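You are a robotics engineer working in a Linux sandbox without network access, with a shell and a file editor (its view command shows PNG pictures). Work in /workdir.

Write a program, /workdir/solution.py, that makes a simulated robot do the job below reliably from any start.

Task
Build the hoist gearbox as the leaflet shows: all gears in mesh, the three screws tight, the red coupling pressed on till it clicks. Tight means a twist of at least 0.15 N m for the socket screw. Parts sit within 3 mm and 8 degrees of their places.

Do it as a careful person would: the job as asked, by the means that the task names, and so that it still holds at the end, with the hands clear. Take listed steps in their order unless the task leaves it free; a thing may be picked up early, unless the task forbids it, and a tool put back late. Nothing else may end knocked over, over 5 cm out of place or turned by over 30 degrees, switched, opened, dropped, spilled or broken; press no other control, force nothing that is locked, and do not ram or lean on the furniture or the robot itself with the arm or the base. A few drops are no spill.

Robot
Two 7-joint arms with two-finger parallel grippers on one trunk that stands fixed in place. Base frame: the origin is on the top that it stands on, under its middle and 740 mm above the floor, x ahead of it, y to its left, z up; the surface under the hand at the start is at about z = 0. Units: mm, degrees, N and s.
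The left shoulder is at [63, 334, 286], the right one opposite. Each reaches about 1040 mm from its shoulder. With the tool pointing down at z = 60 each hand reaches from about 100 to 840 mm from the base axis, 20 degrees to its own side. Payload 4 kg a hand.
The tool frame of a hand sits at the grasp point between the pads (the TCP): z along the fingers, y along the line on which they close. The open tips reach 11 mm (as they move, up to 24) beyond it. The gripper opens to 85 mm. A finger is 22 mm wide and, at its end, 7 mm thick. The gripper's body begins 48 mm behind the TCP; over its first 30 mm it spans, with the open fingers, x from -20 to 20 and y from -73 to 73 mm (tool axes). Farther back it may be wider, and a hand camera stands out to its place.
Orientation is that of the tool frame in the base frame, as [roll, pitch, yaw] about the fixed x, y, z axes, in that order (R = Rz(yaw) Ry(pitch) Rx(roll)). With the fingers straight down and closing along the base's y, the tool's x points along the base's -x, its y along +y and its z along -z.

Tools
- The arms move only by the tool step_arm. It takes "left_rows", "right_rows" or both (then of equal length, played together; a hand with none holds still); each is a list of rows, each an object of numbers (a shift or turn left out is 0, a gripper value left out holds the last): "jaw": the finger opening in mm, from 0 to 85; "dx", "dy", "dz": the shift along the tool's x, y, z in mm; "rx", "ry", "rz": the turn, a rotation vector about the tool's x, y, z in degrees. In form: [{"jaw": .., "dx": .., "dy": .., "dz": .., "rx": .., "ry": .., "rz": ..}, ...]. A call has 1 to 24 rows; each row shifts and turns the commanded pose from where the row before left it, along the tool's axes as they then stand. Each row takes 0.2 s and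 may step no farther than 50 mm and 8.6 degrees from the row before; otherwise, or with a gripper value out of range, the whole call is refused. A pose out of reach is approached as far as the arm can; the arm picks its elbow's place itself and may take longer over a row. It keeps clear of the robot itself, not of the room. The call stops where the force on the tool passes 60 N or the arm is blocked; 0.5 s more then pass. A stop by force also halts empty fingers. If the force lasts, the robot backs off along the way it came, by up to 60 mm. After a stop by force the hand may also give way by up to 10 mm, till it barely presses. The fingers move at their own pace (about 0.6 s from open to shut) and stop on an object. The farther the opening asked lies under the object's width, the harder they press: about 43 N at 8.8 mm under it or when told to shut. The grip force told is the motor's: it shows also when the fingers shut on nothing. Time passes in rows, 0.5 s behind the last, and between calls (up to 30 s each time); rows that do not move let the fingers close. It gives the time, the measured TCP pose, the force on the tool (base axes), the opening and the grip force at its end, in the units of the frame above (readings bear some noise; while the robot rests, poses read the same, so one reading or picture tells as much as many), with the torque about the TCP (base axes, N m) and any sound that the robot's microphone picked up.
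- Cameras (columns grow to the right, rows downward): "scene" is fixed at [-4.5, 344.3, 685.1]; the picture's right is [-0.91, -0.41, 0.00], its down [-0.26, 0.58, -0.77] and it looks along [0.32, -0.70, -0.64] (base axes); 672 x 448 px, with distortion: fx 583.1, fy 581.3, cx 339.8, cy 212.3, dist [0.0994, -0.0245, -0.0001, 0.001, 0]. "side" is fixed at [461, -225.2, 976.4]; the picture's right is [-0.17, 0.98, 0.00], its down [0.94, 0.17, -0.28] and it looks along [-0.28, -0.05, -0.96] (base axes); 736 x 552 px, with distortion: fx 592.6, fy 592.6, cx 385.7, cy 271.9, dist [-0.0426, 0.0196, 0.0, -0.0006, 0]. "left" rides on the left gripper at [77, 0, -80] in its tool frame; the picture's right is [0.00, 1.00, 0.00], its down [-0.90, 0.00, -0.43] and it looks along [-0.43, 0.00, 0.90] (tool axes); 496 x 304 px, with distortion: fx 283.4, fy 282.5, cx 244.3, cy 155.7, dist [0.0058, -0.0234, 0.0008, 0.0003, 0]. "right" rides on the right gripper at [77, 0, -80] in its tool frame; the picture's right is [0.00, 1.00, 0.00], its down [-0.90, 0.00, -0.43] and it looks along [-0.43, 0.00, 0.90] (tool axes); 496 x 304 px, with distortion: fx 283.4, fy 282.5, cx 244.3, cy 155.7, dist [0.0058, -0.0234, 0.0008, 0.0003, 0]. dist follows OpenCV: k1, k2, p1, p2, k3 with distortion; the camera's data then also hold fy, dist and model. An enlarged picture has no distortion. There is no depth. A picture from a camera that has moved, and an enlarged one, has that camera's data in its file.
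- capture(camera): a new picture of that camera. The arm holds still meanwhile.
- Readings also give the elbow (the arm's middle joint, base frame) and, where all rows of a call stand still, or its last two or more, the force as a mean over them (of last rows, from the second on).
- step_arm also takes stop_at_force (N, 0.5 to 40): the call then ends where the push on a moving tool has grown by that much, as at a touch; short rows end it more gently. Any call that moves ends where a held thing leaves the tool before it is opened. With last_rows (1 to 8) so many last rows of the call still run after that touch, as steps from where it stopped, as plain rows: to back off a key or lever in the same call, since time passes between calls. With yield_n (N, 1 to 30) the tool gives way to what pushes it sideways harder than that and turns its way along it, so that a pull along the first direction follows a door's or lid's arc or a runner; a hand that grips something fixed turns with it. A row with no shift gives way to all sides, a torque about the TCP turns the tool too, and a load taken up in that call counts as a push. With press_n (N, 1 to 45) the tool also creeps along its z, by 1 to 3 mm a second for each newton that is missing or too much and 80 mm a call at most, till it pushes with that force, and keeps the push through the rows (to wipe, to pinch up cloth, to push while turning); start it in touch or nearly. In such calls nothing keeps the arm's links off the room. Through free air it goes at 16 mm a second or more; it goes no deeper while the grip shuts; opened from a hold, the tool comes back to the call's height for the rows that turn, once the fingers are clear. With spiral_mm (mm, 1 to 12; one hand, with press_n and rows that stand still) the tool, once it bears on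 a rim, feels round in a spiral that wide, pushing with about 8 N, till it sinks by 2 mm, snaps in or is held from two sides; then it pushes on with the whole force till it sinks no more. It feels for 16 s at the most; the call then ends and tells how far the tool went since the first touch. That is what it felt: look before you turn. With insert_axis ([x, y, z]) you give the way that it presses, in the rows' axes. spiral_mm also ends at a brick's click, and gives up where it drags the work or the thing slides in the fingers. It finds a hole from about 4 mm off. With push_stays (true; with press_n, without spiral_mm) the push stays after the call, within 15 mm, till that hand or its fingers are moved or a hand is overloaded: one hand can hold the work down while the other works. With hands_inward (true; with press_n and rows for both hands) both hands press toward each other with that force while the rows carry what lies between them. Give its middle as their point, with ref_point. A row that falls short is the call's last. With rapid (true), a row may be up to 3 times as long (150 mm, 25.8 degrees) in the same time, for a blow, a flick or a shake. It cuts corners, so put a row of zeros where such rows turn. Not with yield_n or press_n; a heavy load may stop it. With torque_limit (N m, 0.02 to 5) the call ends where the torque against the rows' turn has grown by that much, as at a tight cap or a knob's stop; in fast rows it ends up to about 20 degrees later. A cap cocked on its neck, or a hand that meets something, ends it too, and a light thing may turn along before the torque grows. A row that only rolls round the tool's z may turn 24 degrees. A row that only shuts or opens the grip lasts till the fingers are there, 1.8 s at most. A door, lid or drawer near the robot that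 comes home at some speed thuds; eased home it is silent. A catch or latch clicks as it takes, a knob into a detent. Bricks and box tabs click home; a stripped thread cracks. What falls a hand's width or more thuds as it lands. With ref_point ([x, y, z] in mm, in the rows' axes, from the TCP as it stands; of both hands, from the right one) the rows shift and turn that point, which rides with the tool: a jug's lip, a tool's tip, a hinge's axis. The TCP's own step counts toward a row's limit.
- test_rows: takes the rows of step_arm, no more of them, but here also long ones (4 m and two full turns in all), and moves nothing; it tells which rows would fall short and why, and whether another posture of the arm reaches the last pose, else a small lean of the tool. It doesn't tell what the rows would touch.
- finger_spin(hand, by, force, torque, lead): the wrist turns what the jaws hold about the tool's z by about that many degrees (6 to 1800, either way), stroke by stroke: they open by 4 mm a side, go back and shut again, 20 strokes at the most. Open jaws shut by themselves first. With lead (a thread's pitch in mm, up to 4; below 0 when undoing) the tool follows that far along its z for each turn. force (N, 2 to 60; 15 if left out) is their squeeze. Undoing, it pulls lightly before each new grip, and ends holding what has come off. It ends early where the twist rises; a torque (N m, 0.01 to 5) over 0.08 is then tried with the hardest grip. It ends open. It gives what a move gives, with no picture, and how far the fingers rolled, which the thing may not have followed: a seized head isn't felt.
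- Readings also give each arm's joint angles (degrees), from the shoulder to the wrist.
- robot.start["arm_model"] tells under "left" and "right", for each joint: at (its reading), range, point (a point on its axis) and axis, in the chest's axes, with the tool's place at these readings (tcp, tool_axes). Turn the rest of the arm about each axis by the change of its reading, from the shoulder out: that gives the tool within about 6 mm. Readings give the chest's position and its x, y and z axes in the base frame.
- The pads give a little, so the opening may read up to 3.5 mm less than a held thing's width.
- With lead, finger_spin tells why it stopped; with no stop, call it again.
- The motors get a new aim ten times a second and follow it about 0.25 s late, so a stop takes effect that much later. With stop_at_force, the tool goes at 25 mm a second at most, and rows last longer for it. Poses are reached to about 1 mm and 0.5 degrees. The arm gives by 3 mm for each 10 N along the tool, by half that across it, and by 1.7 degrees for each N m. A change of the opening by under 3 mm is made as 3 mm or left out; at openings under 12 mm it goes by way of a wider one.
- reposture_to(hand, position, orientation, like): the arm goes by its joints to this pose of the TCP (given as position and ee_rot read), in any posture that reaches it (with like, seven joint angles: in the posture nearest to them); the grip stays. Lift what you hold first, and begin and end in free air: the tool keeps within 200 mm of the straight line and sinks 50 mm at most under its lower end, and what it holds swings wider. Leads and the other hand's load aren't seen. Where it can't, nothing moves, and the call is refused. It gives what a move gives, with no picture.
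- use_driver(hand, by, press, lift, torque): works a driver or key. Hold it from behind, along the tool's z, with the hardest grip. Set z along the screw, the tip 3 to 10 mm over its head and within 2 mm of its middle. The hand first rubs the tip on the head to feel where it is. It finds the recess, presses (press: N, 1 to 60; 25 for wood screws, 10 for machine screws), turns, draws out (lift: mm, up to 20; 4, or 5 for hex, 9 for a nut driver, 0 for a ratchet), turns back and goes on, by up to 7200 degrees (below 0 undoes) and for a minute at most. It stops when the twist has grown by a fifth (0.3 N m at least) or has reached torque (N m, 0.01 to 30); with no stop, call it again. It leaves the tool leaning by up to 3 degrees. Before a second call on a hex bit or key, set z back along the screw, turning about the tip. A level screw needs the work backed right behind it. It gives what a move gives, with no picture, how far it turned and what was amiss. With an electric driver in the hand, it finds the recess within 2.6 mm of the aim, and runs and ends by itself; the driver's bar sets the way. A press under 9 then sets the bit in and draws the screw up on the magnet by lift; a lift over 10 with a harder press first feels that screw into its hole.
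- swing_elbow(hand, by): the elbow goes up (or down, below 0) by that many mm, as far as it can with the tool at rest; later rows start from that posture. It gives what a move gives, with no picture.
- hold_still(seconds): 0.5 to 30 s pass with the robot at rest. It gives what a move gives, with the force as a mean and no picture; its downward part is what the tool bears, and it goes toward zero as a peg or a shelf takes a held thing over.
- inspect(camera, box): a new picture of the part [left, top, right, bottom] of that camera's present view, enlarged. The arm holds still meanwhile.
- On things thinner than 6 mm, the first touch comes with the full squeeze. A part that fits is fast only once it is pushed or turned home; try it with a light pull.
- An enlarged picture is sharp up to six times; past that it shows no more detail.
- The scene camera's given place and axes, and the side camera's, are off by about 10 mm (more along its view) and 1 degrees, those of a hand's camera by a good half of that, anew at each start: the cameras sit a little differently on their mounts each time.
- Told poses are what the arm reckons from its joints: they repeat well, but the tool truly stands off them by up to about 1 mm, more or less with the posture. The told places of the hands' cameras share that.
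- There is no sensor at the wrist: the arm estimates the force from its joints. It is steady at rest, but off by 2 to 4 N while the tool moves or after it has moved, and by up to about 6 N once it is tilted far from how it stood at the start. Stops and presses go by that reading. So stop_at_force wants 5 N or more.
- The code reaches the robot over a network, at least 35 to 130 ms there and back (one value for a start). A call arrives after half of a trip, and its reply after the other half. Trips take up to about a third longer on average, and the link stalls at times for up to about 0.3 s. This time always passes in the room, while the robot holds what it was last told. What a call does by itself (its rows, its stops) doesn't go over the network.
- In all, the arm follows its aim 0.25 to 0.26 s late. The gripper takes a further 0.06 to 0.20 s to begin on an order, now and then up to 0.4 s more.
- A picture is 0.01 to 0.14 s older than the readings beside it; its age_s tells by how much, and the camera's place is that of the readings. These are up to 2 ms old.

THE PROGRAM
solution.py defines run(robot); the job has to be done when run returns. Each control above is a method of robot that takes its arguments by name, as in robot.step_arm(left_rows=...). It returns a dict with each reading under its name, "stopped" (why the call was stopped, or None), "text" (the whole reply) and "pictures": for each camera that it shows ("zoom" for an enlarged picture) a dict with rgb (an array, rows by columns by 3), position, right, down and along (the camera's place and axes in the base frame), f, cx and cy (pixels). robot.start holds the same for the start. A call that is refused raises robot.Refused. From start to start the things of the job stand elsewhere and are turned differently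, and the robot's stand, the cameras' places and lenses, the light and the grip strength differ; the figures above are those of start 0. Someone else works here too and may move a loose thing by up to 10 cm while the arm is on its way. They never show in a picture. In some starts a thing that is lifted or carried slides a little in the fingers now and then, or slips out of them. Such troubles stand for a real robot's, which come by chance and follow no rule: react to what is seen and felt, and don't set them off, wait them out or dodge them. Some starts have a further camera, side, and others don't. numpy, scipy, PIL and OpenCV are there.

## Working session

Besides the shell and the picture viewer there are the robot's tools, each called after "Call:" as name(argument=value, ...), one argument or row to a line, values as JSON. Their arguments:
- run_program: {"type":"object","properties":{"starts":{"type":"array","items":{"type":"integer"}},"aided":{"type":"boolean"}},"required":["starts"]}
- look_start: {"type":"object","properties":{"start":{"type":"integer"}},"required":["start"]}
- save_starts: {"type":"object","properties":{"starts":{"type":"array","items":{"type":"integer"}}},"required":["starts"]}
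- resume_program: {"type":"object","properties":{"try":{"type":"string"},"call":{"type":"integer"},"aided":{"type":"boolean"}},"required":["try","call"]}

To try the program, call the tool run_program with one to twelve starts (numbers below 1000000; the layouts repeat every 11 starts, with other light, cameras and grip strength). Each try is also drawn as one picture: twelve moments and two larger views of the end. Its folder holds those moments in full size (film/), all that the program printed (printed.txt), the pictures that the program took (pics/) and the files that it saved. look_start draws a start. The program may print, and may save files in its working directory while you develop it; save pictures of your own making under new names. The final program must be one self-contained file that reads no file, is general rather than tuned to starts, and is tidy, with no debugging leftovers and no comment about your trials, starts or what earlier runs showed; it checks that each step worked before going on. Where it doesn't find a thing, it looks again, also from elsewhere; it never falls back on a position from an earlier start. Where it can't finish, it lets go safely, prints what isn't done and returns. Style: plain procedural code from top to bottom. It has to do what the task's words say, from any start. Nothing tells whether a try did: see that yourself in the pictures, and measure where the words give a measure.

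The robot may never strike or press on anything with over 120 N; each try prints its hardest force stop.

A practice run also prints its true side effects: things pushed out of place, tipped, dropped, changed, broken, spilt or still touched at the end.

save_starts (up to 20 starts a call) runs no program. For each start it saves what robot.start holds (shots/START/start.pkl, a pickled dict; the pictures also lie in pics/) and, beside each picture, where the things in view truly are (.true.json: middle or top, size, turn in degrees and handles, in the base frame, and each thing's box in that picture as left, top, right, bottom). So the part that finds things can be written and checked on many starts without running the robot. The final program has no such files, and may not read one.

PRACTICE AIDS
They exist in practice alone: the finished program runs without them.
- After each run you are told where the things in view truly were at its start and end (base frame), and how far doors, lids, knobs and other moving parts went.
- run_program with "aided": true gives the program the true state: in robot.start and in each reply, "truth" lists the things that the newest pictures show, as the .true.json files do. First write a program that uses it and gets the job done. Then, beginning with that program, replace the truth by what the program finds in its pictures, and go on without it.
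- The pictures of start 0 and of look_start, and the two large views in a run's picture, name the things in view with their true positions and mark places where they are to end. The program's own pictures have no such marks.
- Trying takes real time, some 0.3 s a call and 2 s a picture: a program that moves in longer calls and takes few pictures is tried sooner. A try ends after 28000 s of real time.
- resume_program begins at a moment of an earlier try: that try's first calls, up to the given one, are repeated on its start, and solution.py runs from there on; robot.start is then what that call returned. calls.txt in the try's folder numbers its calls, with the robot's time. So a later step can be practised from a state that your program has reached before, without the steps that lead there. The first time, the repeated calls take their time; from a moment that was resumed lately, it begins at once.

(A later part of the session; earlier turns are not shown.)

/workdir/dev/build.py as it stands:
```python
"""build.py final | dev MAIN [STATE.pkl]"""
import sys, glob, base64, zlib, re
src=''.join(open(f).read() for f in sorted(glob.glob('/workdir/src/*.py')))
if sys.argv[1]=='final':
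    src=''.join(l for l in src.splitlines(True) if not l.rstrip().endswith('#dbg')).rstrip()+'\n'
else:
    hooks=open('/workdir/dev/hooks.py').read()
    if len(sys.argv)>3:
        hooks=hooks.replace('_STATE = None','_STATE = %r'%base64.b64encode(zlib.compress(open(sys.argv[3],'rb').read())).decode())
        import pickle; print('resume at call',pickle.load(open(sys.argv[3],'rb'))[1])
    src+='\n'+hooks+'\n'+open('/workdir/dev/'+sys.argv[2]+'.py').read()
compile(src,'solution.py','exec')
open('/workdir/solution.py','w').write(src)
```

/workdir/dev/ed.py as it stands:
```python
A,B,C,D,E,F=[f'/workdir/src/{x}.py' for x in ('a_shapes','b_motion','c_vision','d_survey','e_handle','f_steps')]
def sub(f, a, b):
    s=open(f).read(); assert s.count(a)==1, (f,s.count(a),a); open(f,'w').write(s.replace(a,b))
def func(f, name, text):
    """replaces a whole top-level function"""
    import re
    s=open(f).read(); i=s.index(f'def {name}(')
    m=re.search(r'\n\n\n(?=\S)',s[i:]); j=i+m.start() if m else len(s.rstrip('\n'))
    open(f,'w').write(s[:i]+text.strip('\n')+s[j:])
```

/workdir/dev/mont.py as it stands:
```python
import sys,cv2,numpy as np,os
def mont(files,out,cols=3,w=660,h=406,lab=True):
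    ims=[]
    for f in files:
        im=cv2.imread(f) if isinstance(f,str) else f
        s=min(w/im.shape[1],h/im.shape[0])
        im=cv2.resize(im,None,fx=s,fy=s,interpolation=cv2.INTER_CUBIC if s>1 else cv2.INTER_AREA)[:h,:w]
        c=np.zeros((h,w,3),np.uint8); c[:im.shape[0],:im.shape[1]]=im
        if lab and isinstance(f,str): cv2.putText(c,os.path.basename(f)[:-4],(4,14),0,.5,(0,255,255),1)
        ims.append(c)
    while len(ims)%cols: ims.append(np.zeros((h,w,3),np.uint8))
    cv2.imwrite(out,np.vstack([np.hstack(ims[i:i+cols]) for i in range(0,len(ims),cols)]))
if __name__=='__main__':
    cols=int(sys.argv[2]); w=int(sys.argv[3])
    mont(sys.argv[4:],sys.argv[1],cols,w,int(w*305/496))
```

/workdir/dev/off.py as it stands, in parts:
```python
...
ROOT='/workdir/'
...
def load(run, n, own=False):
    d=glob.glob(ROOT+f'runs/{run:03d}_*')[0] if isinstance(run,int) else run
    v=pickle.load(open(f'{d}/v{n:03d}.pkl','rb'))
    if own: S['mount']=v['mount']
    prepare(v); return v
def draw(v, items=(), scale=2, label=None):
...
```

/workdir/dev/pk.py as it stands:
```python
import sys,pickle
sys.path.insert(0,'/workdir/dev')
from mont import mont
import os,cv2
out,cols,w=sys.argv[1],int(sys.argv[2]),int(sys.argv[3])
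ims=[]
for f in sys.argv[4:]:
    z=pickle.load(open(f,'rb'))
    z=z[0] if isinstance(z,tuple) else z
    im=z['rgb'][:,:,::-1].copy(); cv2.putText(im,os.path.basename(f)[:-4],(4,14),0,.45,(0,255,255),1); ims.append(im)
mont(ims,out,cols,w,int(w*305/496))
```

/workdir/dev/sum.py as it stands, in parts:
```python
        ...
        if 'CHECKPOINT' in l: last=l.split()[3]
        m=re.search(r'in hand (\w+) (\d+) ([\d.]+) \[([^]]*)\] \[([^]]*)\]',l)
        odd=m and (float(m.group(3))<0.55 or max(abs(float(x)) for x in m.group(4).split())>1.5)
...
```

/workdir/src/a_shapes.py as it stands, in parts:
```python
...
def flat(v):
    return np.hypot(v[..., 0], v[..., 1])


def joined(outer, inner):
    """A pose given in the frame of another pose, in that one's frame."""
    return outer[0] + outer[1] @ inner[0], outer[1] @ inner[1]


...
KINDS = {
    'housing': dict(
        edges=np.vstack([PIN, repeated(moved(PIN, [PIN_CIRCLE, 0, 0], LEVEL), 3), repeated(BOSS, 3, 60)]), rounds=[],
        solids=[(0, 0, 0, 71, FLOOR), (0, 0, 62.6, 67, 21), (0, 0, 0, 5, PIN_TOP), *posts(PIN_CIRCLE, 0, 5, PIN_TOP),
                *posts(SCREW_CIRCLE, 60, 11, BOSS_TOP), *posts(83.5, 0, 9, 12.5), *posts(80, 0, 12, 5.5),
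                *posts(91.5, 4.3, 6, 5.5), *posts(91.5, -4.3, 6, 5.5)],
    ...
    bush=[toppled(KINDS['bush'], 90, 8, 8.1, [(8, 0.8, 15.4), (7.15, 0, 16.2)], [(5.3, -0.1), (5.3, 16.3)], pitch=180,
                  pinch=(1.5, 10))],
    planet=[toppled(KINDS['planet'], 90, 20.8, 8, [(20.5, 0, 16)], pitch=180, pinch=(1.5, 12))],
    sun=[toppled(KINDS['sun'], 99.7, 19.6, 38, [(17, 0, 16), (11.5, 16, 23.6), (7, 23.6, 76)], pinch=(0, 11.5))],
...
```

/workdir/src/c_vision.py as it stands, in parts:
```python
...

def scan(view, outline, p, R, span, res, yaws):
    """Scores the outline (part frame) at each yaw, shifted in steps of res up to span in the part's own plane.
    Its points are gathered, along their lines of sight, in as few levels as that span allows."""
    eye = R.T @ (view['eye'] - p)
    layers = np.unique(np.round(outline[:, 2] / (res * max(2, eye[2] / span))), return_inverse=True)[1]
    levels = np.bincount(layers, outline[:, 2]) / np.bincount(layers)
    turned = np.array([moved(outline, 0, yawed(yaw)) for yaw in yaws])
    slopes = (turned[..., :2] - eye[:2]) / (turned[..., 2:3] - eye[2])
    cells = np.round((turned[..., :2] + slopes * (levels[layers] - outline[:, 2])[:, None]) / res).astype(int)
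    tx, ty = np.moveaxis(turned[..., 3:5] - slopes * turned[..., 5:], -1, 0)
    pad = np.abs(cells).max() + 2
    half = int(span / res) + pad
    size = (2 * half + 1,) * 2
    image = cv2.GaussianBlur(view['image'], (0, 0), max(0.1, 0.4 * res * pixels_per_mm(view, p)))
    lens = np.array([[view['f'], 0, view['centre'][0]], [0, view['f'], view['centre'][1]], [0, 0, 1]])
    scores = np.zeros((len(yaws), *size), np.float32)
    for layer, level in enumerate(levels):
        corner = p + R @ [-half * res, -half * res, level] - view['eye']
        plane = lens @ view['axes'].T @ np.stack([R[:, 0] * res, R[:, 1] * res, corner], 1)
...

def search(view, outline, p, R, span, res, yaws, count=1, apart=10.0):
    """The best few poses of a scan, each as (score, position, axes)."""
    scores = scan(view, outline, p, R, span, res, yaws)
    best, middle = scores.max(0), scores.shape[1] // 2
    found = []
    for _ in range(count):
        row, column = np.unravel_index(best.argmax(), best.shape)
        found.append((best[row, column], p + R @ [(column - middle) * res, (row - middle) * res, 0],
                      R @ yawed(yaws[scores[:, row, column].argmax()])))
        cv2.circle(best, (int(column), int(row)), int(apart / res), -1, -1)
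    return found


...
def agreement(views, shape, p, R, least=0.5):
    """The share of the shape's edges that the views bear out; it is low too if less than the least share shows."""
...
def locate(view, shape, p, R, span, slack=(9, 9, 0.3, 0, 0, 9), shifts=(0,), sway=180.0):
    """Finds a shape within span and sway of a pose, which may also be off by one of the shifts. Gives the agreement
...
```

```bash
cd /workdir && cut -c1-200 runs/030_start27/log.txt | grep -v -e examine -e suspects -e ' over ' -e 'sun phases' | sed 's/np.float64//g' | head -150
```

```text
[493 t891] identify planet 24 [108.77 -41.49   7.74] [('planet', (1.0), 0), ('planet', (1.0), 0), ('planet', (1.0), 0), ('planet~0', (0.35), 29)]
[495 t899] measured planet 25 1.06 [109.84 -40.79  -0.16] 4.23 0.00
[497 t903] identify coupling 26 [199.84  57.5   10.  ] [('coupling~0', (0.72), 1), ('coupling~0', (0.72), 2), ('coupling~0', (0.49), 10), ('coupling~0', (0.48),
[499 t927] measured coupling~0 27 0.70 [202.79  55.9    0.09] 156.49 0.00
[501 t934] identify sun 28 [ 324.96 -608.23   10.  ] [('sun~0', (0.34), 10), ('sun~0', (0.33), 2), ('sun~0', (0.31), 12), ('sun~0', (0.29), 13)]
[504 t949] identify sun 29 [ 459.97 -593.92   10.  ] [('sun~0', (0.3), 14), ('sun~0', (0.29), 13), ('sun~0', (0.29), 14), ('sun~0', (0.29), 31)]
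[507 t964] identify sun 30 [ 156.99 -581.07   10.  ] [('sun~0', (0.36), 17), ('sun~0', (0.36), 25), ('sun~0', (0.32), 3), ('sun~0', (0.32), 4)]
[509 t976] measured sun~0 31 0.31 [ 148.8  -595.48   41.65] 6.47 16.40
[513 t986] identify sun 32 [305.3   72.19  10.  ] [('sun~0', (0.78), 2), ('sun~0', (0.78), 2), ('sun~0', (0.78), 2), ('sun~0', (0.68), 13)]
[515 t1000] measured sun~0 33 0.75 [294.55  77.73  -0.07] 148.35 0.00
[520 t1014] identify screw 34 [ 278.52 -486.35   10.  ] [('screw~0', (0.81), 1), ('screw~0', (0.81), 1), ('screw~0', (0.64), 13), ('screw~1', (0.5), 1)]
[522 t1021] measured screw~0 35 0.73 [ 276.93 -485.14   -0.13] -130.05 0.00
[524 t1027] identify screw 36 [ 282.4  -294.04   10.  ] [('screw~1', (0.77), 1), ('screw~1', (0.74), 1), ('screw', (0.66), 4), ('screw', (0.62), 12)]
[526 t1035] measured screw~1 37 0.75 [ 282.64 -293.99    0.04] -0.19 0.00
[528 t1040] identify bush 38 [ 260.73 -467.08   10.  ] [('bush~0', (0.64), 3), ('bush~0', (0.61), 4), ('bush~0', (0.56), 13), ('bush~0', (0.55), 11)]
[530 t1045] measured bush~0 39 0.73 [ 260.1  -466.39   -0.19] 80.25 0.00
[532 t1050] identify bush 40 [ 207.41 -200.23   10.  ] [('bush~0', (0.65), 4), ('bush~0', (0.62), 1), ('bush~0', (0.61), 5), ('bush~0', (0.6), 6)]
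[534 t1058] measured bush~0 41 0.71 [ 202.67 -198.16   -0.08] -40.81 0.00
[534 t1058] CHECKPOINT found call 534
[534 t1058] housing [255.03 -90.03   0.  ] 0.16 0.00
[534 t1058] planet [ 209.16 -332.71   -0.15] 7.28 0.00
[534 t1058] bush [ 196.89 -394.45    0.05] 0.00 0.00
[534 t1058] planet [ 100.12 -234.48   -0.27] 4.70 0.00
[534 t1058] bush [ 216.14 -247.07    0.02] 0.00 0.00
[534 t1058] screw [ 395.49 -114.65   10.02] 0.00 0.00
[534 t1058] cover [ 390.67 -270.1    -0.47] 0.19 0.00
[534 t1058] ring [ 402.47 -466.29   -0.77] 1.21 0.00
[534 t1058] planet [109.84 -40.79  -0.16] 4.23 0.00
[534 t1058] coupling~0 [202.79  55.9    0.09] 156.49 0.00
[534 t1058] sun~0 [294.55  77.73  -0.07] 148.35 0.00
[534 t1058] screw~0 [ 276.93 -485.14   -0.13] -130.05 0.00
[534 t1058] screw~1 [ 282.64 -293.99    0.04] -0.19 0.00
[534 t1058] bush~0 [ 260.1  -466.39   -0.19] 80.25 0.00
[534 t1058] bush~0 [ 202.67 -198.16   -0.08] -40.81 0.00
[539 t1068] grip bush~0 lean 44.00 twist 116.87 off [ 0.13 -0.31  0.45] [-0.49 -0.52 -0.56] 16.00
[544 t1081] push 8 False [ 310.6  -427.19   -0.39] [0.2, 1.0, 2.1]
   #553 stopped in row 1 (right hand): the held thing left the tool; the commanded pose is now the measured one
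[553 t1102] grip bush~0 lean 50.00 twist 94.84 off [ 0.03 -0.39 -1.1 ] [-0.15 -0.49 -0.99] 0.00
[555 t1104] RETRY the grip missed
[597 t1178] identify coupling 66 [199.98  57.59  10.  ] [('coupling~0', (0.74), 1), ('coupling~0', (0.73), 2), ('coupling~0', (0.48), 13), ('coupling~0', (0.48)
[599 t1197] measured coupling~0 67 0.67 [202.63  56.73   0.17] 156.43 2.42
[602 t1206] identify sun 68 [ 228.02 -571.27   10.  ] [('sun~0', (0.5), 12), ('sun~0', (0.45), 0), ('sun~0', (0.44), 26), ('sun~0', (0.43), 14)]
[604 t1217] measured sun~0 69 0.24 [ 216.32 -569.11   35.66] 94.74 10.02
[607 t1223] identify sun 70 [ 422.07 -585.11   10.  ] [('sun~0', (0.33), 0), ('sun~0', (0.31), 11), ('sun~0', (0.3), 14), ('sun~0', (0.29), 0)]
[609 t1237] identify sun 71 [ 327.26 -606.39   10.  ] [('sun~0', (0.35), 12), ('sun~0', (0.35), 1), ('sun~0', (0.34), 11), ('sun~0', (0.34), 27)]
[611 t1253] measured sun~0 72 -0.96 [ 343.94 -582.94  -21.64] 171.64 21.67
[613 t1256] identify sun 73 [ 474.76 -601.65   10.  ] [('sun~0', (0.31), 11), ('sun~0', (0.29), 3), ('sun~0', (0.29), 27), ('sun~0', (0.29), 16)]
[615 t1272] identify sun 74 [ 101.97 -586.1    10.  ] [('sun~0', (0.41), 27), ('sun~0', (0.37), 14), ('sun~0', (0.37), 27), ('sun~0', (0.36), 15)]
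[618 t1288] measured sun~0 75 0.30 [ 109.81 -588.79    2.69] 11.52 26.93
[622 t1299] identify sun 76 [305.6   72.39  10.  ] [('sun~0', (0.85), 6), ('sun~0', (0.76), 2), ('sun~0', (0.71), 1), ('sun~0', (0.65), 11)]
[624 t1313] measured sun~0 77 0.74 [294.84  77.95  -0.03] 148.29 0.00
[629 t1325] identify screw 78 [ 275.97 -483.56   10.  ] [('screw~0', (0.84), 1), ('screw~0', (0.81), 1), ('screw~0', (0.76), 2), ('screw~0', (0.71), 16)]
[631 t1331] measured screw~0 79 0.65 [ 276.77 -485.56   -0.11] -130.06 0.00
[633 t1337] identify screw 80 [ 282.58 -293.96   10.  ] [('screw~1', (0.69), 1), ('screw~1', (0.68), 0), ('screw', (0.54), 17), ('screw~1', (0.52), 13)]
[635 t1345] measured screw~1 81 0.71 [ 282.72 -294.14    0.06] -0.19 0.00
[637 t1349] identify bush 82 [ 324.25 -410.38   10.  ] [('bush~0', (0.64), 12), ('bush~0', (0.63), 5), ('bush~0', (0.63), 2), ('bush~0', (0.62), 13)]
[639 t1355] measured bush~0 83 0.78 [ 325.6  -409.82   -0.01] 95.65 0.00
[641 t1360] identify bush 84 [ 209.33 -201.35   10.  ] [('bush~0', (0.64), 3), ('bush~0', (0.63), 1), ('bush~0', (0.6), 6), ('bush~0', (0.59), 6)]
[643 t1368] measured bush~0 85 0.73 [ 202.74 -198.33   -0.07] -40.97 0.00
[650 t1382] grip bush~0 lean 0.00 twist -67.72 off [0.33 0.35 0.22] [0.42 0.45 0.12] 16.00
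[654 t1390] push 8 False [ 307.   -441.53   -0.03] [1.5, -1.1, 2.5]
[663 t1404] grip bush~0 lean 50.00 twist 98.35 off [0.17 0.13 0.07] [0.22 0.06 0.28] 16.00
[668 t1416] push 8 False [ 323.69 -387.34    0.54] [1.0, -2.2, 4.6]
[676 t1428] grip bush lean 0.00 twist 2.50 off [0.1  0.4  0.72] [ 0.26  0.17 -0.28] 16.00
[679 t1434] in hand bush 89 0.93 [ 0.48  0.61 -0.  ] [-0.   0.2  0. ]
[682 t1439] push 8 False [255.38 -89.77  16.27] [4.1, 1.1, 1.1]
[685 t1441] seated bush 90 0.99 [0.04 0.   0.45] [   0.09    0.15 -120.08]
[685 t1441] CHECKPOINT bush1 call 685
[692 t1450] grip bush~0 lean 50.00 twist 102.09 off [-0.14  0.32  0.  ] [-0.1   0.39  0.05] 16.00
[698 t1465] push 8 False [ 323.56 -386.54    1.  ] [2.6, -2.1, 3.7]
[707 t1476] grip bush lean 0.00 twist 2.19 off [ 0.11 -0.13  0.23] [-0.11 -0.2   0.33] 16.00
[710 t1482] in hand bush 93 0.94 [ 0.35  0.15 -0.  ] [-0.    0.15  0.  ]
[713 t1487] push 8 False [288.56 -90.03  16.19] [1.8, -2.1, 1.9]
[716 t1490] seated bush 94 0.97 [-0.25  0.26  0.77] [ -0.15  -0.23 179.95]
[716 t1490] CHECKPOINT bush2 call 716
[722 t1497] grip bush lean 20.00 twist 2.14 off [-0.35  0.18 -0.45] [-0.32  0.18 -0.35] 15.70
[726 t1507] push 8 False [ 324.31 -387.      0.01] [1.4, -0.4, 3.0]
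[735 t1518] grip bush lean 0.00 twist 1.98 off [ 0.58 -0.12 -0.24] [ 0.47 -0.2  -0.24] 15.70
[738 t1524] in hand bush 97 0.96 [ 0.01  0.51 -0.  ] [-0.02  0.05  0.  ]
[743 t1532] push 8 False [238.54 -60.81  16.12] [0.6, -1.1, 3.3]
[747 t1535] seated bush 98 0.95 [ 0.08  0.01 -0.65] [ 0.03  0.01 40.2 ]
[747 t1535] CHECKPOINT bush3 call 747
[752 t1544] grip bush lean 20.00 twist -4.52 off [ 0.58 -0.46  0.22] [ 0.42 -0.5   0.17] 15.70
[756 t1553] push 8 False [ 324.   -386.82    0.15] [2.3, -0.4, 0.9]
[764 t1562] grip bush lean 0.00 twist 2.21 off [ 0.13 -0.38 -0.48] [ 0.03 -0.36 -0.48] 15.70
[767 t1568] in hand bush 101 0.96 [-0.06  0.17 -0.  ] [-0.06  0.07 -0.  ]
[771 t1574] push 8 False [ 238.33 -119.15   16.17] [0.3, -1.4, 0.0]
[774 t1577] seated bush 102 0.95 [ 0.25 -0.17 -0.26] [ 0.06  0.03 80.27]
[774 t1577] CHECKPOINT bush4 call 774
[781 t1589] grip ring lean 0.00 twist 1.61 off [-0.38  0.7  -0.31] [-0.53  0.44 -0.51] 12.00
[784 t1596] in hand ring 104 0.92 [0.03 0.6  0.17] [-0.14  0.06  0.8 ]
[787 t1601] push 8 False [254.89 -89.57  15.61] [1.4, -1.5, 0.0]
[790 t1604] seated ring 105 0.91 [-0.13  0.66 -0.34] [-0.06 -0.21 76.17]
[790 t1604] CHECKPOINT ring1 call 790
[796 t1612] grip planet lean 0.00 twist 1.94 off [ 0.62 -0.22  0.28] [ 0.75 -0.04  0.18] 41.70
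[799 t1616] in hand planet 107 0.99 [-0.17  0.42  0.08] [-0.04  0.03  0.14]
[803 t1622] push 8 False [289.04 -89.92  28.34] [0.5, -2.1, 3.7]
[805 t1624] push 12 False [289.14 -89.87  26.34] [-1.6, -2.6, 12.2]
[809 t1627] seated planet 108 1.00 [-0.04  0.08 10.05] [ -0.2    0.07 -39.24]
[812 t1634] push 30 True [288.8 -88.8  56.3] [1.4, 0.2, -0.4]
[812 t1634] pressed planet 0.44
[814 t1635] seated planet 109 0.97 [-0.    0.75 -0.01] [  0.02  -0.08 -39.12]
[814 t1635] CHECKPOINT planet1 call 814
[817 t1640] RETRY it is no longer where it was
[854 t1707] identify planet 130 [ 287.66 -362.28    7.72] [('planet', (1.0), 0), ('planet', (1.0), 0), ('planet', (1.0), 0), ('planet~0', (0.33), 29)]
[856 t1715] measured planet 131 1.06 [ 287.81 -362.37   -0.16] 8.11 0.00
[858 t1722] identify coupling 132 [199.77  57.55  10.  ] [('coupling~0', (0.71), 1), ('coupling~0', (0.7), 1), ('coupling~0', (0.51), 1), ('coupling~0', (0.5), 
[860 t1743] measured coupling~0 133 0.67 [202.92  56.9    0.82] 156.61 3.51
[862 t1750] identify sun 134 [ 223.93 -572.6    10.  ] [('sun~0', (0.35), 3), ('sun~0', (0.34), 27), ('sun~0', (0.34), 11), ('sun~0', (0.31), 27)]
[865 t1764] identify sun 135 [305.48  72.16  10.  ] [('sun~0', (0.73), 1), ('sun~0', (0.69), 1), ('sun~0', (0.68), 10), ('sun~0', (0.67), 11)]
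[867 t1778] measured sun~0 136 0.74 [294.52  77.81  -0.04] 148.23 0.00
[872 t1792] identify screw 137 [ 282.42 -294.12   10.  ] [('screw', (0.7), 3), ('screw', (0.67), 7), ('screw~1', (0.66), 1), ('screw~1', (0.65), 1)]
[874 t1799] measured screw~1 138 0.76 [ 282.61 -293.99    0.03] -0.20 0.00
[876 t1804] identify screw 139 [ 276.07 -482.05   10.  ] [('screw~0', (0.81), 2), ('screw~0', (0.79), 1), ('screw~0', (0.74), 2), ('screw~0', (0.68), 26)]
[878 t1811] measured screw~0 140 0.67 [ 276.75 -485.44   -0.07] -129.94 0.00
[884 t1823] grip planet lean 10.00 twist 10.15 off [ 0.1   0.43 -0.87] [ 0.23  0.43 -0.69] 41.70
[888 t1832] push 8 False [ 396.61 -393.46   -0.49] [0.3, -0.2, -1.6]
[898 t1845] grip planet lean 0.00 twist 0.68 off [-0.1   0.37  0.42] [0.06 0.14 0.42] 41.70
[901 t1852] in hand planet 143 0.99 [-0.34  0.66  0.16] [ 0.01 -0.05 -0.05]
[904 t1856] push 8 False [238.65 -60.28  28.6 ] [0.2, -3.7, 5.0]
[906 t1858] push 12 True [238.67 -60.38  27.9 ] [1.2, -3.2, -1.9]
[909 t1861] seated planet 144 0.98 [-0.05  0.13 11.45] [-0.19  0.27  8.77]
[913 t1871] push 30 True [238.6 -61.3  56.2] [1.6, -1.0, 0.7]
[913 t1871] pressed planet 0.34
[915 t1872] seated planet 145 0.99 [ 0.92  0.57 -0.73] [-0.16 -0.05  8.89]
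[915 t1872] CHECKPOINT planet2 call 915
[922 t1890] grip planet lean 36.00 twist 3.75 off [ 0.19 -1.13 -0.33] [-0.09 -0.37 -0.62] 41.70
[926 t1901] push 8 False [ 320.24 -400.28   -0.2 ] [1.1, -0.4, 1.9]
[934 t1912] grip planet lean 0.00 twist 1.00 off [ 0.69 -0.2   0.07] [ 0.69 -0.2  -0.13] 41.70
[937 t1918] in hand planet 148 0.99 [-0.01  0.37  0.06] [ 0.03  0.04 -0.  ]
[942 t1927] push 8 True [ 238.37 -119.77   28.05] [1.6, -1.2, 0.8]
[945 t1929] seated planet 149 0.95 [ 0.09 -0.1  12.69] [  0.21  -0.15 -14.69]
[948 t1935] push 30 True [ 238.7 -118.6   56.1] [2.1, -1.9, -0.7]
[948 t1935] pressed planet 0.24
[950 t1936] seated planet 150 1.00 [ 0.12 -0.06 -0.51] [ -0.06   0.04 -14.7 ]
[950 t1936] CHECKPOINT planet3 call 950
[955 t1946] grip sun~0 lean 0.00 twist 88.04 off [-0.52 -0.94 -0.24] [ 0.49 -1.21 -0.04] 13.70
[960 t1960] push 8 False [ 358.28 -437.12   -0.13] [2.6, -2.5, 1.9]
[968 t1975] grip sun~0 lean 54.85 twist 124.42 off [-0.16 -0.59  0.37] [ 0.78 -0.71 -0.39] 14.00
[973 t1988] push 8 False [ 319.23 -400.51    1.23] [2.4, 0.4, 4.0]
[983 t2002] grip sun lean 0.00 twist 6.04 off [0.5  0.25 0.19] [0.33 0.48 0.19] 14.00
[986 t2008] in hand sun 154 0.56 [ 1.57 -2.49  0.01] [-0.01  0.    0.95]
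[986 t2008] RETRY it has slid in the fingers
[994 t2027] push 8 False [ 318.67 -401.14  -51.69] [1.3, -1.7, 1.5]
[1032 t2101] identify coupling 171 [199.6   57.33  10.  ] [('coupling~0', (0.73), 2), ('coupling~0', (0.71), 0), ('coupling~0', (0.48), 11), ('coupling~0', (0.4
[1034 t2124] measured coupling~0 172 0.68 [203.26  56.06   0.06] 156.16 0.00
[1036 t2131] identify sun 173 [ 318.61 -401.41   37.96] [('sun', (0.53), 0), ('sun', (0.52), 0), ('sun~0', (0.47), 30), ('sun~0', (0.46), 31)]
[1038 t2146] measured sun 174 0.88 [ 318.81 -401.02   -0.29] 0.51 0.00
[1040 t2151] identify screw 175 [ 282.34 -294.05   10.  ] [('screw', (0.68), 6), ('screw~1', (0.67), 1), ('screw~1', (0.67), 1), ('screw', (0.64), 3)]
[1042 t2159] measured screw~1 176 0.70 [ 282.01 -293.35   -0.02] -0.21 0.00
```

```bash
cd /workdir && R=runs/030_start27; cut -c1-200 $R/log.txt | grep -e 'examine bush~' -e 'examine sun' -e 'in hand sun' -e 'grip sun' -e RETRY | head -50; python3 dev/pk.py v/m.png 4 400 $R/v0{42,43}.pkl $R/v15{1,2,3,4}.pkl $R/v17{3,4}.pkl
```

```text
[477 t861] examine sun 14 0.19 [178.77 -61.65  -0.  ] -5.90 True
[536 t1063] examine bush~0 42 0.80 [ 260.49 -466.58   -0.13] 80.43 True
[550 t1098] examine bush~0 43 0.77 [ 311.64 -426.45   -0.02] -110.31 True
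[555 t1104] RETRY the grip missed
[580 t1146] examine sun 57 0.21 [178.91 -62.06   0.01] -14.71 True
[647 t1378] examine bush~0 86 0.84 [ 325.51 -409.94   -0.03] 95.55 True
[660 t1400] examine bush~0 87 0.80 [ 307.33 -441.67    0.02] -110.07 True
[689 t1446] examine bush~0 91 0.80 [ 203.04 -198.08    0.02] -40.94 True
[817 t1640] RETRY it is no longer where it was
[840 t1680] examine sun 122 0.19 [178.83 -62.06   0.01] -3.13 True
[952 t1940] examine sun~0 151 0.64 [293.85  78.68  -0.02] 148.25 True
[955 t1946] grip sun~0 lean 0.00 twist 88.04 off [-0.52 -0.94 -0.24] [ 0.49 -1.21 -0.04] 13.70
[965 t1970] examine sun~0 152 0.73 [ 356.38 -437.38   -0.17] -78.41 True
[968 t1975] grip sun~0 lean 54.85 twist 124.42 off [-0.16 -0.59  0.37] [ 0.78 -0.71 -0.39] 14.00
[979 t1995] examine sun 153 0.87 [ 319.05 -400.77   -0.39] -179.21 True
[983 t2002] grip sun lean 0.00 twist 6.04 off [0.5  0.25 0.19] [0.33 0.48 0.19] 14.00
[986 t2008] in hand sun 154 0.56 [ 1.57 -2.49  0.01] [-0.01  0.    0.95]
[986 t2008] RETRY it has slid in the fingers
[1000 t2033] examine sun 156 0.90 [ 318.61 -401.41   -0.14] -29.85 True
[1048 t2175] examine sun 179 0.87 [ 318.59 -401.32   -0.54] 0.47 True
[1051 t2181] grip sun lean 0.00 twist -4.14 off [ 0.36  0.07 -0.26] [ 0.17  0.13 -0.06] 14.00
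[1054 t2186] in hand sun 180 0.41 [ 2.22 -3.14  0.  ] [ 0.03  0.01 -1.35]
[1054 t2186] RETRY it has slid in the fingers
[1068 t2211] examine sun 182 0.89 [ 319.17 -401.08   -0.16] -29.57 True
[1111 t2339] examine sun 205 0.91 [ 319.39 -401.21   -0.46] 0.65 True
[1115 t2346] grip sun lean 0.00 twist 5.97 off [ 0.78 -0.24  0.12] [ 0.55 -0.41  0.02] 14.00
[1118 t2352] in hand sun 206 0.45 [-0.84  3.58  0.01] [ -0.     0.02 -11.47]
[1118 t2352] RETRY it has slid in the fingers
[1131 t2376] examine sun 208 0.89 [ 320.24 -401.42   -0.17] -30.18 True
[1172 t2501] examine sun 232 0.87 [ 319.89 -401.42   -0.52] 0.05 True
[1175 t2507] grip sun lean 0.00 twist -4.61 off [ 0.14  0.35 -0.14] [ 0.18  0.45 -0.24] 14.00
[1178 t2512] in hand sun 233 0.50 [-0.24  3.33 -0.  ] [-0.01  0.01  5.18]
[1178 t2512] RETRY it has slid in the fingers
[1192 t2538] examine sun 235 0.88 [ 319.73 -401.65   -0.11] -29.32 True
[1230 t2657] examine sun 256 0.91 [ 319.74 -402.02   -0.48] 0.90 True
[1233 t2663] grip sun lean 0.00 twist 16.37 off [-0.23 -0.13  0.2 ] [-0.53 -0.33 -0.3 ] 14.00
[1236 t2669] in hand sun 257 0.49 [ 2.18 -3.31  0.  ] [-0.04  0.02 13.44]
[1236 t2669] RETRY it has slid in the fingers
[1252 t2696] examine sun 259 0.93 [ 320.27 -401.68   -0.12] -28.27 True
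[1300 t2826] examine sun 283 0.91 [ 320.29 -401.91   -0.55] 1.72 True
[1303 t2832] grip sun lean 0.00 twist 17.13 off [ 0.52 -0.19 -0.27] [ 0.52 -0.19 -0.17] 14.00
[1306 t2838] in hand sun 284 0.47 [ 1.45  3.47 -0.02] [ -0.03  -0.05 -11.03]
[1306 t2838] RETRY it has slid in the fingers
[1324 t2866] examine sun 286 0.88 [ 320.57 -401.9    -0.15] 2.73 True
[1370 t3006] examine sun 309 0.93 [ 320.97 -402.38   -0.47] 2.91 True
[1373 t3012] grip sun lean 0.00 twist 38.39 off [0.11 0.07 0.11] [0.2  0.11 0.01] 13.70
[1376 t3018] in hand sun 310 0.43 [0.63 3.26 0.  ] [0.08 0.01 1.89]
[1376 t3018] RETRY it has slid in the fingers
```

View /workdir/v/m.png

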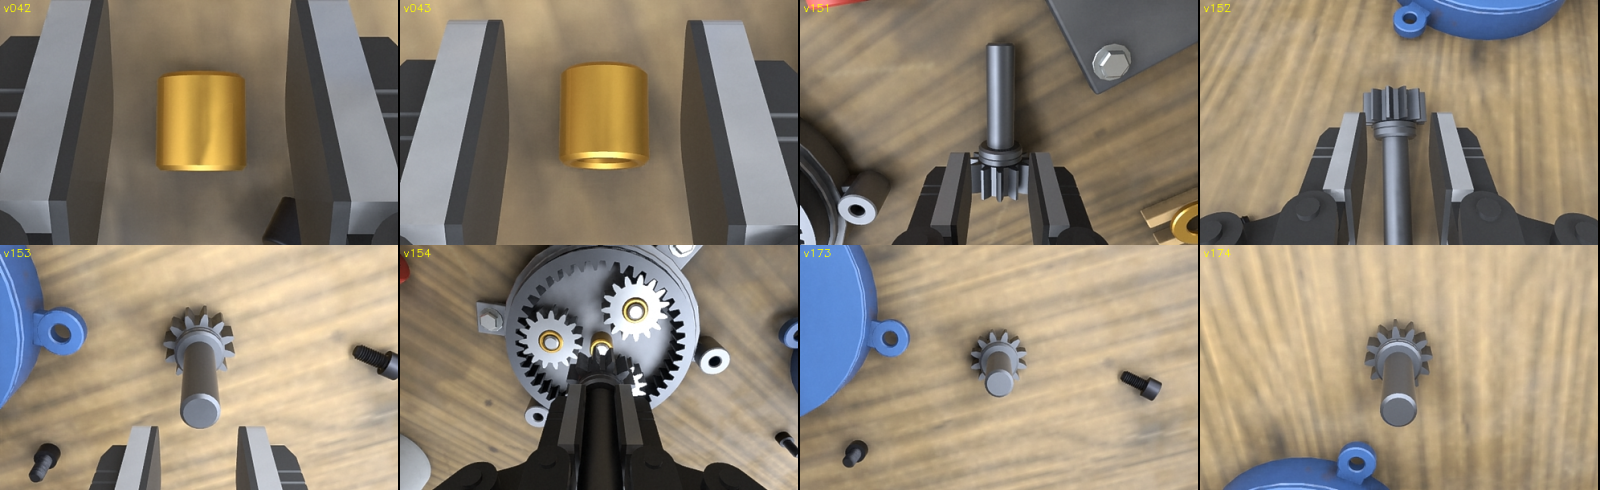

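```bash
cd /workdir/dev && cat > y2.py <<'E'
from off import *
new_scan=scan
src=open(ROOT+'v/src_029/c_vision.py').read(); i=src.index('def scan('); exec(src[i:src.index('def search(')]); old_scan=scan
files=[]
for d in sorted(glob.glob(ROOT+'runs/025_*'))+glob.glob(ROOT+'runs/030_*'):
    for l in open(d+'/log.txt'):
        m=re.search(r'in hand (\w+) (\d+) ([\d.]+)',l)
        if m and (len(sys.argv)<2 or m.group(1) in sys.argv[1:]): files.append((d,m.group(1),int(m.group(2)),float(m.group(3))))
res={}
for d,kind,n,s0 in files:
    v=load(d,n,True); shape=KINDS[kind]; p,R=joined(v['tool'],v['held']['in hand']); out=[]
    for scan in (old_scan,new_scan):
        _,q,Q=locate(v,shape,p,R,3,(9,9,0.02 if shape['radius']<10 else 0.2,0.2,0.2,9),sway=12)
        out.append((agreement([v],shape,q,Q,0.15),np.linalg.norm(q-p)))
    res.setdefault(kind,[]).append(out)
    if abs(out[0][0]-out[1][0])>0.08 or out[1][0]<0.52: print(d[-11:],kind,n,s0,np.array(out).ravel())
for k,r in res.items(): print(k,len(r),np.median(r,0).ravel())
E
time python3 y2.py
```

```text
025_start26 sun 72 0.78 [0.44 2.87 0.44 2.87]
025_start28 sun 74 0.81 [0.28 3.73 0.28 3.73]
025_start28 cover 77 0.37 [0.37 3.29 0.37 3.29]
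025_start31 sun 71 0.84 [0.34 3.87 0.34 3.87]
025_start32 sun 70 0.76 [0.4  3.11 0.4  3.11]
/025_start6 sun 70 0.81 [0.37 3.39 0.37 3.39]
030_start27 sun 180 0.41 [0.41 3.85 0.41 3.85]
030_start27 sun 206 0.45 [0.45 3.68 0.45 3.68]
030_start27 sun 233 0.5 [0.5  3.34 0.5  3.34]
030_start27 sun 257 0.49 [0.49 3.96 0.49 3.96]
030_start27 sun 284 0.47 [0.47 3.76 0.47 3.76]
030_start27 sun 310 0.43 [0.43 3.32 0.43 3.32]
bush 48 [0.95 0.47 0.95 0.47]
ring 12 [0.91 0.7  0.91 0.7 ]
planet 35 [0.99 0.56 0.99 0.56]
sun 16 [0.46 3.33 0.46 3.33]
cover 10 [0.8  0.71 0.8  0.71]
screw 27 [0.82 0.49 0.82 0.49]
coupling 8 [0.69 0.66 0.69 0.66]
real	0m24.520s
user	0m23.607s
sys	0m0.297s
```

```bash
cd /workdir/dev && sed -i 's/^new_scan=scan/import off; new_scan=scan/; s/for scan in (old_scan/for off.scan in (old_scan/' y2.py && time python3 y2.py sun screw coupling; cat > y3.py <<'E'
from off import *
ims=[]
for d,n in (('025_start26',72),('025_start6',70),('030_start27',154),('030_start27',180)):
    v=load(ROOT+'runs/'+d,n,True); shape=KINDS['sun']; p,R=joined(v['tool'],v['held']['in hand'])
    _,q,Q=locate(v,shape,p,R,3,(9,9,0.2,0.2,0.2,9),sway=12)
    v['rgb']=(np.sqrt(v['rgb']/255)*255*(0.6+0.4*v['free'][...,None])).astype(np.uint8)
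    ims.append(draw(v,[(shape,p,R),(shape,q,Q)],4)[400:1200,600:1400])
mont(ims,ROOT+'v/m.png',4,400,400)
E
python3 y3.py
```

```text
025_start26 sun 72 0.78 [0.78 0.39 0.44 2.87]
025_start28 sun 74 0.81 [0.81 0.1  0.28 3.73]
025_start31 sun 71 0.84 [0.84 0.32 0.34 3.87]
025_start32 sun 70 0.76 [0.76 0.86 0.4  3.11]
/025_start6 sun 70 0.81 [0.81 0.61 0.37 3.39]
030_start27 sun 154 0.56 [0.84 0.38 0.56 2.94]
030_start27 sun 180 0.41 [0.84 0.6  0.41 3.85]
030_start27 sun 206 0.45 [0.81 0.65 0.45 3.68]
030_start27 sun 233 0.5 [0.89 0.57 0.5  3.34]
030_start27 sun 257 0.49 [0.83 0.27 0.49 3.96]
030_start27 sun 284 0.47 [0.77 0.64 0.47 3.76]
030_start27 sun 310 0.43 [0.94 0.28 0.43 3.32]
sun 16 [0.81 0.48 0.46 3.33]
screw 27 [0.82 0.49 0.82 0.49]
coupling 8 [0.71 0.66 0.69 0.66]
real	0m17.967s
user	0m17.865s
sys	0m0.078s
```

View /workdir/v/m.png

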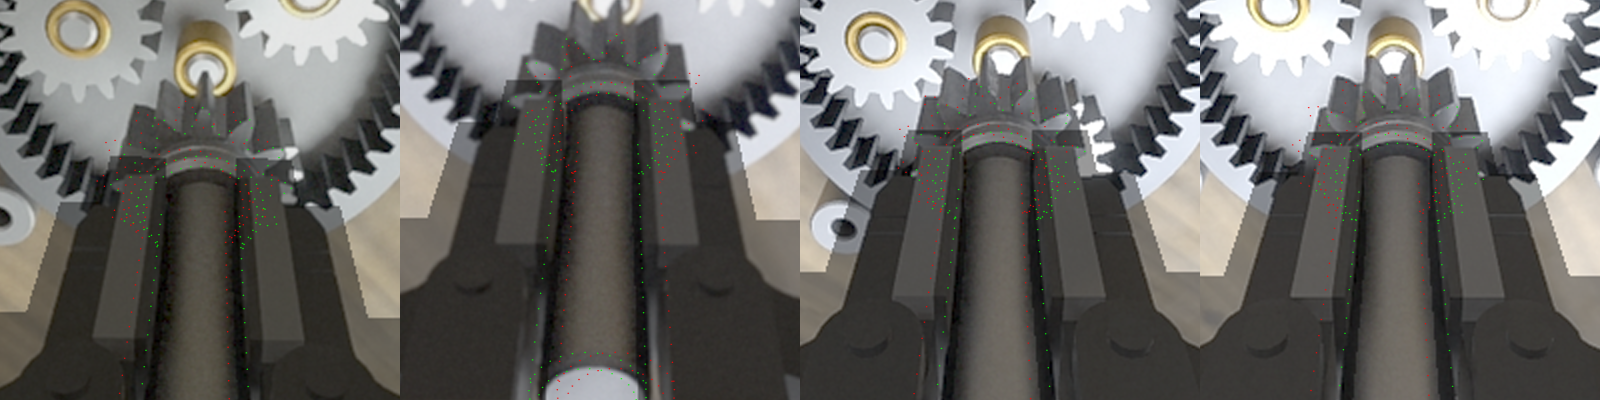

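```bash
cd /workdir/dev && python3 - <<'E'
from ed import *
sub(C,'''    tx, ty = np.moveaxis(turned[..., 3:5] - slopes * turned[..., 5:], -1, 0)
''','''    tangents = turned[..., 3:5] - slopes * turned[..., 5:]
    tx, ty = np.moveaxis(tangents, -1, 0) * flat(outline[:, 3:]) / (flat(tangents) + 1e-6)
''')
sub(A,"pinch=(1.5, 10))],\n    planet","pinch=(-1.5, 9.7))],\n    planet")
E
python3 y2.py; python3 y1.py | grep -v '^      ' ; grep -n "examine sun 14\|suspects sun" ../runs/030_start27/log.txt | cut -c1-300 | head -3
```

```text
025_start28 cover 77 0.37 [0.37 3.29 0.37 3.29]
bush 48 [0.95 0.47 0.95 0.47]
ring 12 [0.91 0.7  0.91 0.7 ]
planet 35 [0.99 0.56 0.99 0.56]
sun 16 [0.81 0.48 0.81 0.47]
cover 10 [0.8  0.71 0.8  0.71]
screw 27 [0.82 0.49 0.82 0.49]
coupling 8 [0.71 0.66 0.71 0.66]
coupling 26 22.5 2.0 [('coupling~0', 0.72, 1), ('coupling~0', 0.71, 0), ('coupling~0', 0.5, 12), ('coupling~0', 0.42, 11)]
sun 32 11.5 2.5 [('sun~0', 0.82, 2), ('sun~0', 0.82, 2), ('sun~0', 0.79, 1), ('sun~0', 0.6, 31)]
screw 34 4.8 1.4 [('screw~0', 0.81, 1), ('screw~0', 0.77, 1), ('screw~0', 0.7, 28), ('screw~0', 0.68, 10)]
screw 36 5.2 0.5 [('screw~1', 0.71, 1), ('screw~1', 0.69, 1), ('screw', 0.64, 4), ('screw', 0.6, 10)]
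bush 38 2.5 1.4 [('bush~0', 0.64, 9), ('bush~0', 0.63, 4), ('bush~0', 0.59, 3), ('bush~0', 0.52, 4)]
bush 40 2.6 1.1 [('bush~0', 0.66, 5), ('bush~0', 0.63, 1), ('bush~0', 0.62, 1), ('bush~0', 0.58, 3)]
bush 42 2.7 0.6 [('bush~0', 0.51, 6), ('bush~0', 0.5, 6), ('bush~0', 0.5, 6), ('bush~0', 0.44, 1)]
bush 44 6.5 0.6 [('bush~0', 0.5, 2), ('bush~0', 0.47, 14), ('bush~0', 0.46, 0), ('bush~0', 0.45, 15)]
9:[477 t861] examine sun 14 0.19 [178.77 -61.65  -0.  ] -5.90 True
22:[499 t927] suspects sun [[325.0, -608.0], [460.0, -594.0], [157.0, -581.0], [305.0, 72.0], [301.0, 75.0]]
78:[599 t1197] suspects sun [[228.0, -571.0], [422.0, -585.0], [327.0, -606.0], [475.0, -602.0], [102.0, -586.0], [306.0, 72.0], [301.0, 75.0]]
```

```bash
cd /workdir && python3 dev/build.py dev t_all runs/030_start27/state_planet3.pkl
```

```text
resume at call 950
```

Call:
resume_program(
  try="runs/030_start27",
  call=950,
)

```text
start 27: the program ran to its end; ended at 2729 s after 317 calls; force stops 0; side effects: none; picture: runs/031_start27/film.png
truly, at the start (base frame, mm): bronze bush middle [217.0, -247.0, 8.0], turned -73.0 degrees; bronze bush middle [254.0, -261.0, 8.0], turned -115.0 degrees; bronze bush middle [192.0, -202.0, 8.0], turned -95.0 degrees; bronze bush middle [198.0, -395.0, 8.0], turned -95.0 degrees; planet gear middle [59.0, -104.0, 8.0], turned -76.0 degrees; planet gear middle [101.0, -235.0, 8.0], turned -91.0 degrees; planet gear middle [210.0, -333.0, 8.0], turned -65.0 degrees; sun gear shaft middle [91.0, -422.0, 38.0], turned -119.0 degrees; ring gear middle [403.0, -467.0, 9.0], turned -89.0 degrees; gearbox cover middle [384.0, -280.0, 27.0], turned -30.0 degrees; socket screw middle [395.0, -35.0, 22.0], turned -90.0 degrees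; socket screw middle [395.0, -75.0, 22.0], turned -90.0 degrees; socket screw middle [395.0, -115.0, 22.0], turned -90.0 degrees; drive coupling middle [237.0, -497.0, 15.0], turned -65.0 degrees; leaflet middle [584.0, -215.0, 133.0], turned -90.0 degrees; hex key middle [455.0, -75.0, 13.0], turned -90.0 degrees
truly, at the end (base frame, mm): 
The gearbox is built.
870 10
```

```bash
cd /workdir && cut -c1-170 runs/031_start27/log.txt | grep -v -e suspects -e ' over ' -e 'sun phases' -e twists -e 'seated screw' | sed 's/np.float64//g' | head -90
```

```text
[952 t1940] examine sun~0 0 0.66 [294.01  78.6   -0.02] 148.28 True
[957 t1949] grip sun~0 lean 0.00 twist 88.09 off [ 0.11  0.17 -0.14] [ 0.11  0.17 -0.24] 13.70
[962 t1964] push 8 False [ 358.18 -437.09   -0.22] [1.3, -0.8, 1.1]
[968 t1974] examine sun~0 1 0.74 [ 356.36 -437.19   -0.11] -78.51 True
[972 t1981] grip sun~0 lean 54.85 twist 124.29 off [ 0.09 -0.08  0.46] [ 0.09 -0.08  0.46] 14.00
[977 t1993] push 8 False [ 320.16 -400.12    0.54] [2.1, 0.3, 3.1]
[982 t1999] examine sun 2 0.91 [ 319.64 -400.03   -0.4 ] -179.05 True
[985 t2005] grip sun lean 0.00 twist 6.02 off [-0.23  0.11  0.18] [-0.03  0.08 -0.12] 14.00
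[988 t2011] in hand sun 3 0.89 [ 0.18  0.5  -0.  ] [-0.01  0.02  0.08]
[992 t2018] push 8 False [255.   -90.03  15.61] [3.2, -1.5, -0.8]
[995 t2021] seated sun 4 0.85 [-0.22  0.29 -1.51] [   0.2     0.05 -131.14]
[995 t2021] CHECKPOINT sun1 call 995
[997 t2024] examine cover 5 0.75 [ 390.1  -270.28   -0.31] 0.22 True
[1001 t2031] grip cover lean 0.00 twist 49.95 off [-0.15 -0.84 -0.06] [-0.28 -0.65 -0.26] 38.10
[1004 t2037] in hand cover 6 0.87 [ 0.21  0.39 -0.19] [ 0.03  0.2  -0.01]
[1007 t2046] push 8 False [255.19 -90.59  15.68] [1.8, -0.6, 0.1]
[1010 t2049] seated cover 7 0.73 [ 0.06 -0.25 -0.51] [  0.04  -0.02 -60.09]
[1010 t2049] CHECKPOINT cover1 call 1010
[1013 t2056] examine screw 8 0.91 [ 395.28 -115.1    10.13] 0.00 True
[1016 t2060] grip screw lean 0.00 twist -2.62 off [-0.85  0.25 -0.08] [-0.77  0.3  -0.38] 13.20
[1019 t2063] in hand screw 9 0.83 [-0.25  0.81  0.  ] [ 0.01  0.08 -0.  ]
[1022 t2068] push 8 False [297.04 -18.5   23.63] [1.3, -1.4, 2.3]
[1061 t2214] CHECKPOINT screw1 call 1061
[1064 t2220] examine screw~0 13 0.64 [ 277.08 -485.82   -0.45] -130.06 True
[1067 t2225] grip screw~0 lean 0.00 twist 85.58 off [ 0.1  -0.84 -0.36] [ 0.1  -0.84 -0.36] 12.30
[1071 t2232] push 8 False [ 328.1  -351.05   -0.45] [1.7, -1.4, 1.9]
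[1075 t2238] examine screw~0 14 0.69 [ 328.57 -350.99   -0.27] -90.12 True
[1078 t2242] grip screw~0 lean 44.00 twist 97.42 off [0.05 0.56 0.03] [0.05 0.56 0.03] 12.90
[1083 t2252] push 8 False [ 328.23 -350.53    0.32] [1.0, 0.7, 4.3]
[1087 t2256] examine screw 15 0.91 [ 327.84 -350.4     0.16] -179.87 True
[1090 t2260] grip screw lean 0.00 twist 4.36 off [ 0.06 -0.08  0.65] [-0.04 -0.08  0.55] 12.90
[1094 t2269] in hand screw 16 0.82 [0.18 0.7  0.  ] [ 0.04  0.07 -0.  ]
[1097 t2273] push 8 True [171.6  -89.13  25.55] [0.7, -1.4, -0.6]
[1098 t2274] push 8 True [171.84 -89.27  23.87] [0.3, -0.5, -1.0]
[1137 t2420] CHECKPOINT screw2 call 1137
[1139 t2423] examine screw~1 20 0.75 [ 282.93 -293.65   -0.13] -80.20 True
[1142 t2427] grip screw~1 lean 56.00 twist 96.55 off [0.52 0.01 1.1 ] [0.41 0.25 0.75] 5.90
[1147 t2439] push 8 False [ 329.78 -324.24    0.15] [-0.5, -2.1, 3.2]
[1152 t2445] examine screw~0 21 0.65 [ 328.14 -324.68   -0.35] 90.99 True
[1155 t2450] grip screw~0 lean 44.00 twist -93.30 off [0.05 0.29 0.34] [0.12 0.29 0.41] 12.90
[1160 t2459] push 8 False [ 330.95 -324.18    0.31] [2.3, -0.1, 5.3]
[1165 t2464] examine screw 22 0.97 [ 330.66 -323.79    0.28] -179.99 True
[1168 t2468] grip screw lean 0.00 twist -1.29 off [0.74 0.11 0.37] [0.64 0.11 0.37] 12.30
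[1171 t2472] in hand screw 23 0.81 [-0.13  0.67 -0.  ] [ 0.04  0.11 -0.  ]
[1176 t2480] push 8 True [ 295.59 -161.64   25.82] [1.4, -0.7, -0.6]
[1177 t2481] push 8 True [ 295.6  -161.58   25.81] [-0.2, -0.1, 0.4]
[1216 t2635] CHECKPOINT screw3 call 1216
[1220 t2646] examine coupling~0 27 0.50 [202.19  56.61   0.37] 156.73 True
[1223 t2651] grip coupling~0 lean 0.00 twist 86.93 off [-1.   -0.02 -0.13] [-1.01  0.21 -0.23] 29.10
[1228 t2667] push 8 False [ 331.51 -316.02    0.27] [1.5, -0.7, 4.4]
[1234 t2677] examine coupling~0 28 0.61 [ 331.32 -315.25   -0.21] -49.87 True
[1237 t2682] grip coupling~0 lean 50.00 twist 129.88 off [-0.47  0.32 -0.56] [-0.4   0.32 -0.63] 29.70
[1242 t2692] push 8 False [ 331.81 -323.57   -0.13] [0.8, -0.7, -0.1]
[1248 t2699] examine coupling 29 0.67 [ 331.56 -323.49   -0.21] -156.33 True
[1252 t2705] grip coupling lean 0.00 twist -7.72 off [ 0.66 -0.77  0.6 ] [ 0.56 -0.76 -0.2 ] 29.70
[1255 t2710] in hand coupling 30 0.61 [-0.42 -0.33 -0.14] [0.14 0.03 9.97]
[1257 t2714] push 8 True [254.33 -90.54  86.34] [1.7, -0.7, -0.8]
[1258 t2715] push 12 True [254.56 -90.11  85.44] [1.4, -0.9, -1.8]
[1261 t2717] seated coupling 31 0.78 [ 0.27 -0.31  8.49] [   0.09    0.02 -143.63]
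   #1264 heard: snap
[1264 t2724] push 40 False [256.  -89.7 128.8] [-3.1, -6.7, 37.4]
[1265 t2726] pressed coupling 0.17
[1266 t2726] CHECKPOINT coupling1 call 1266
```

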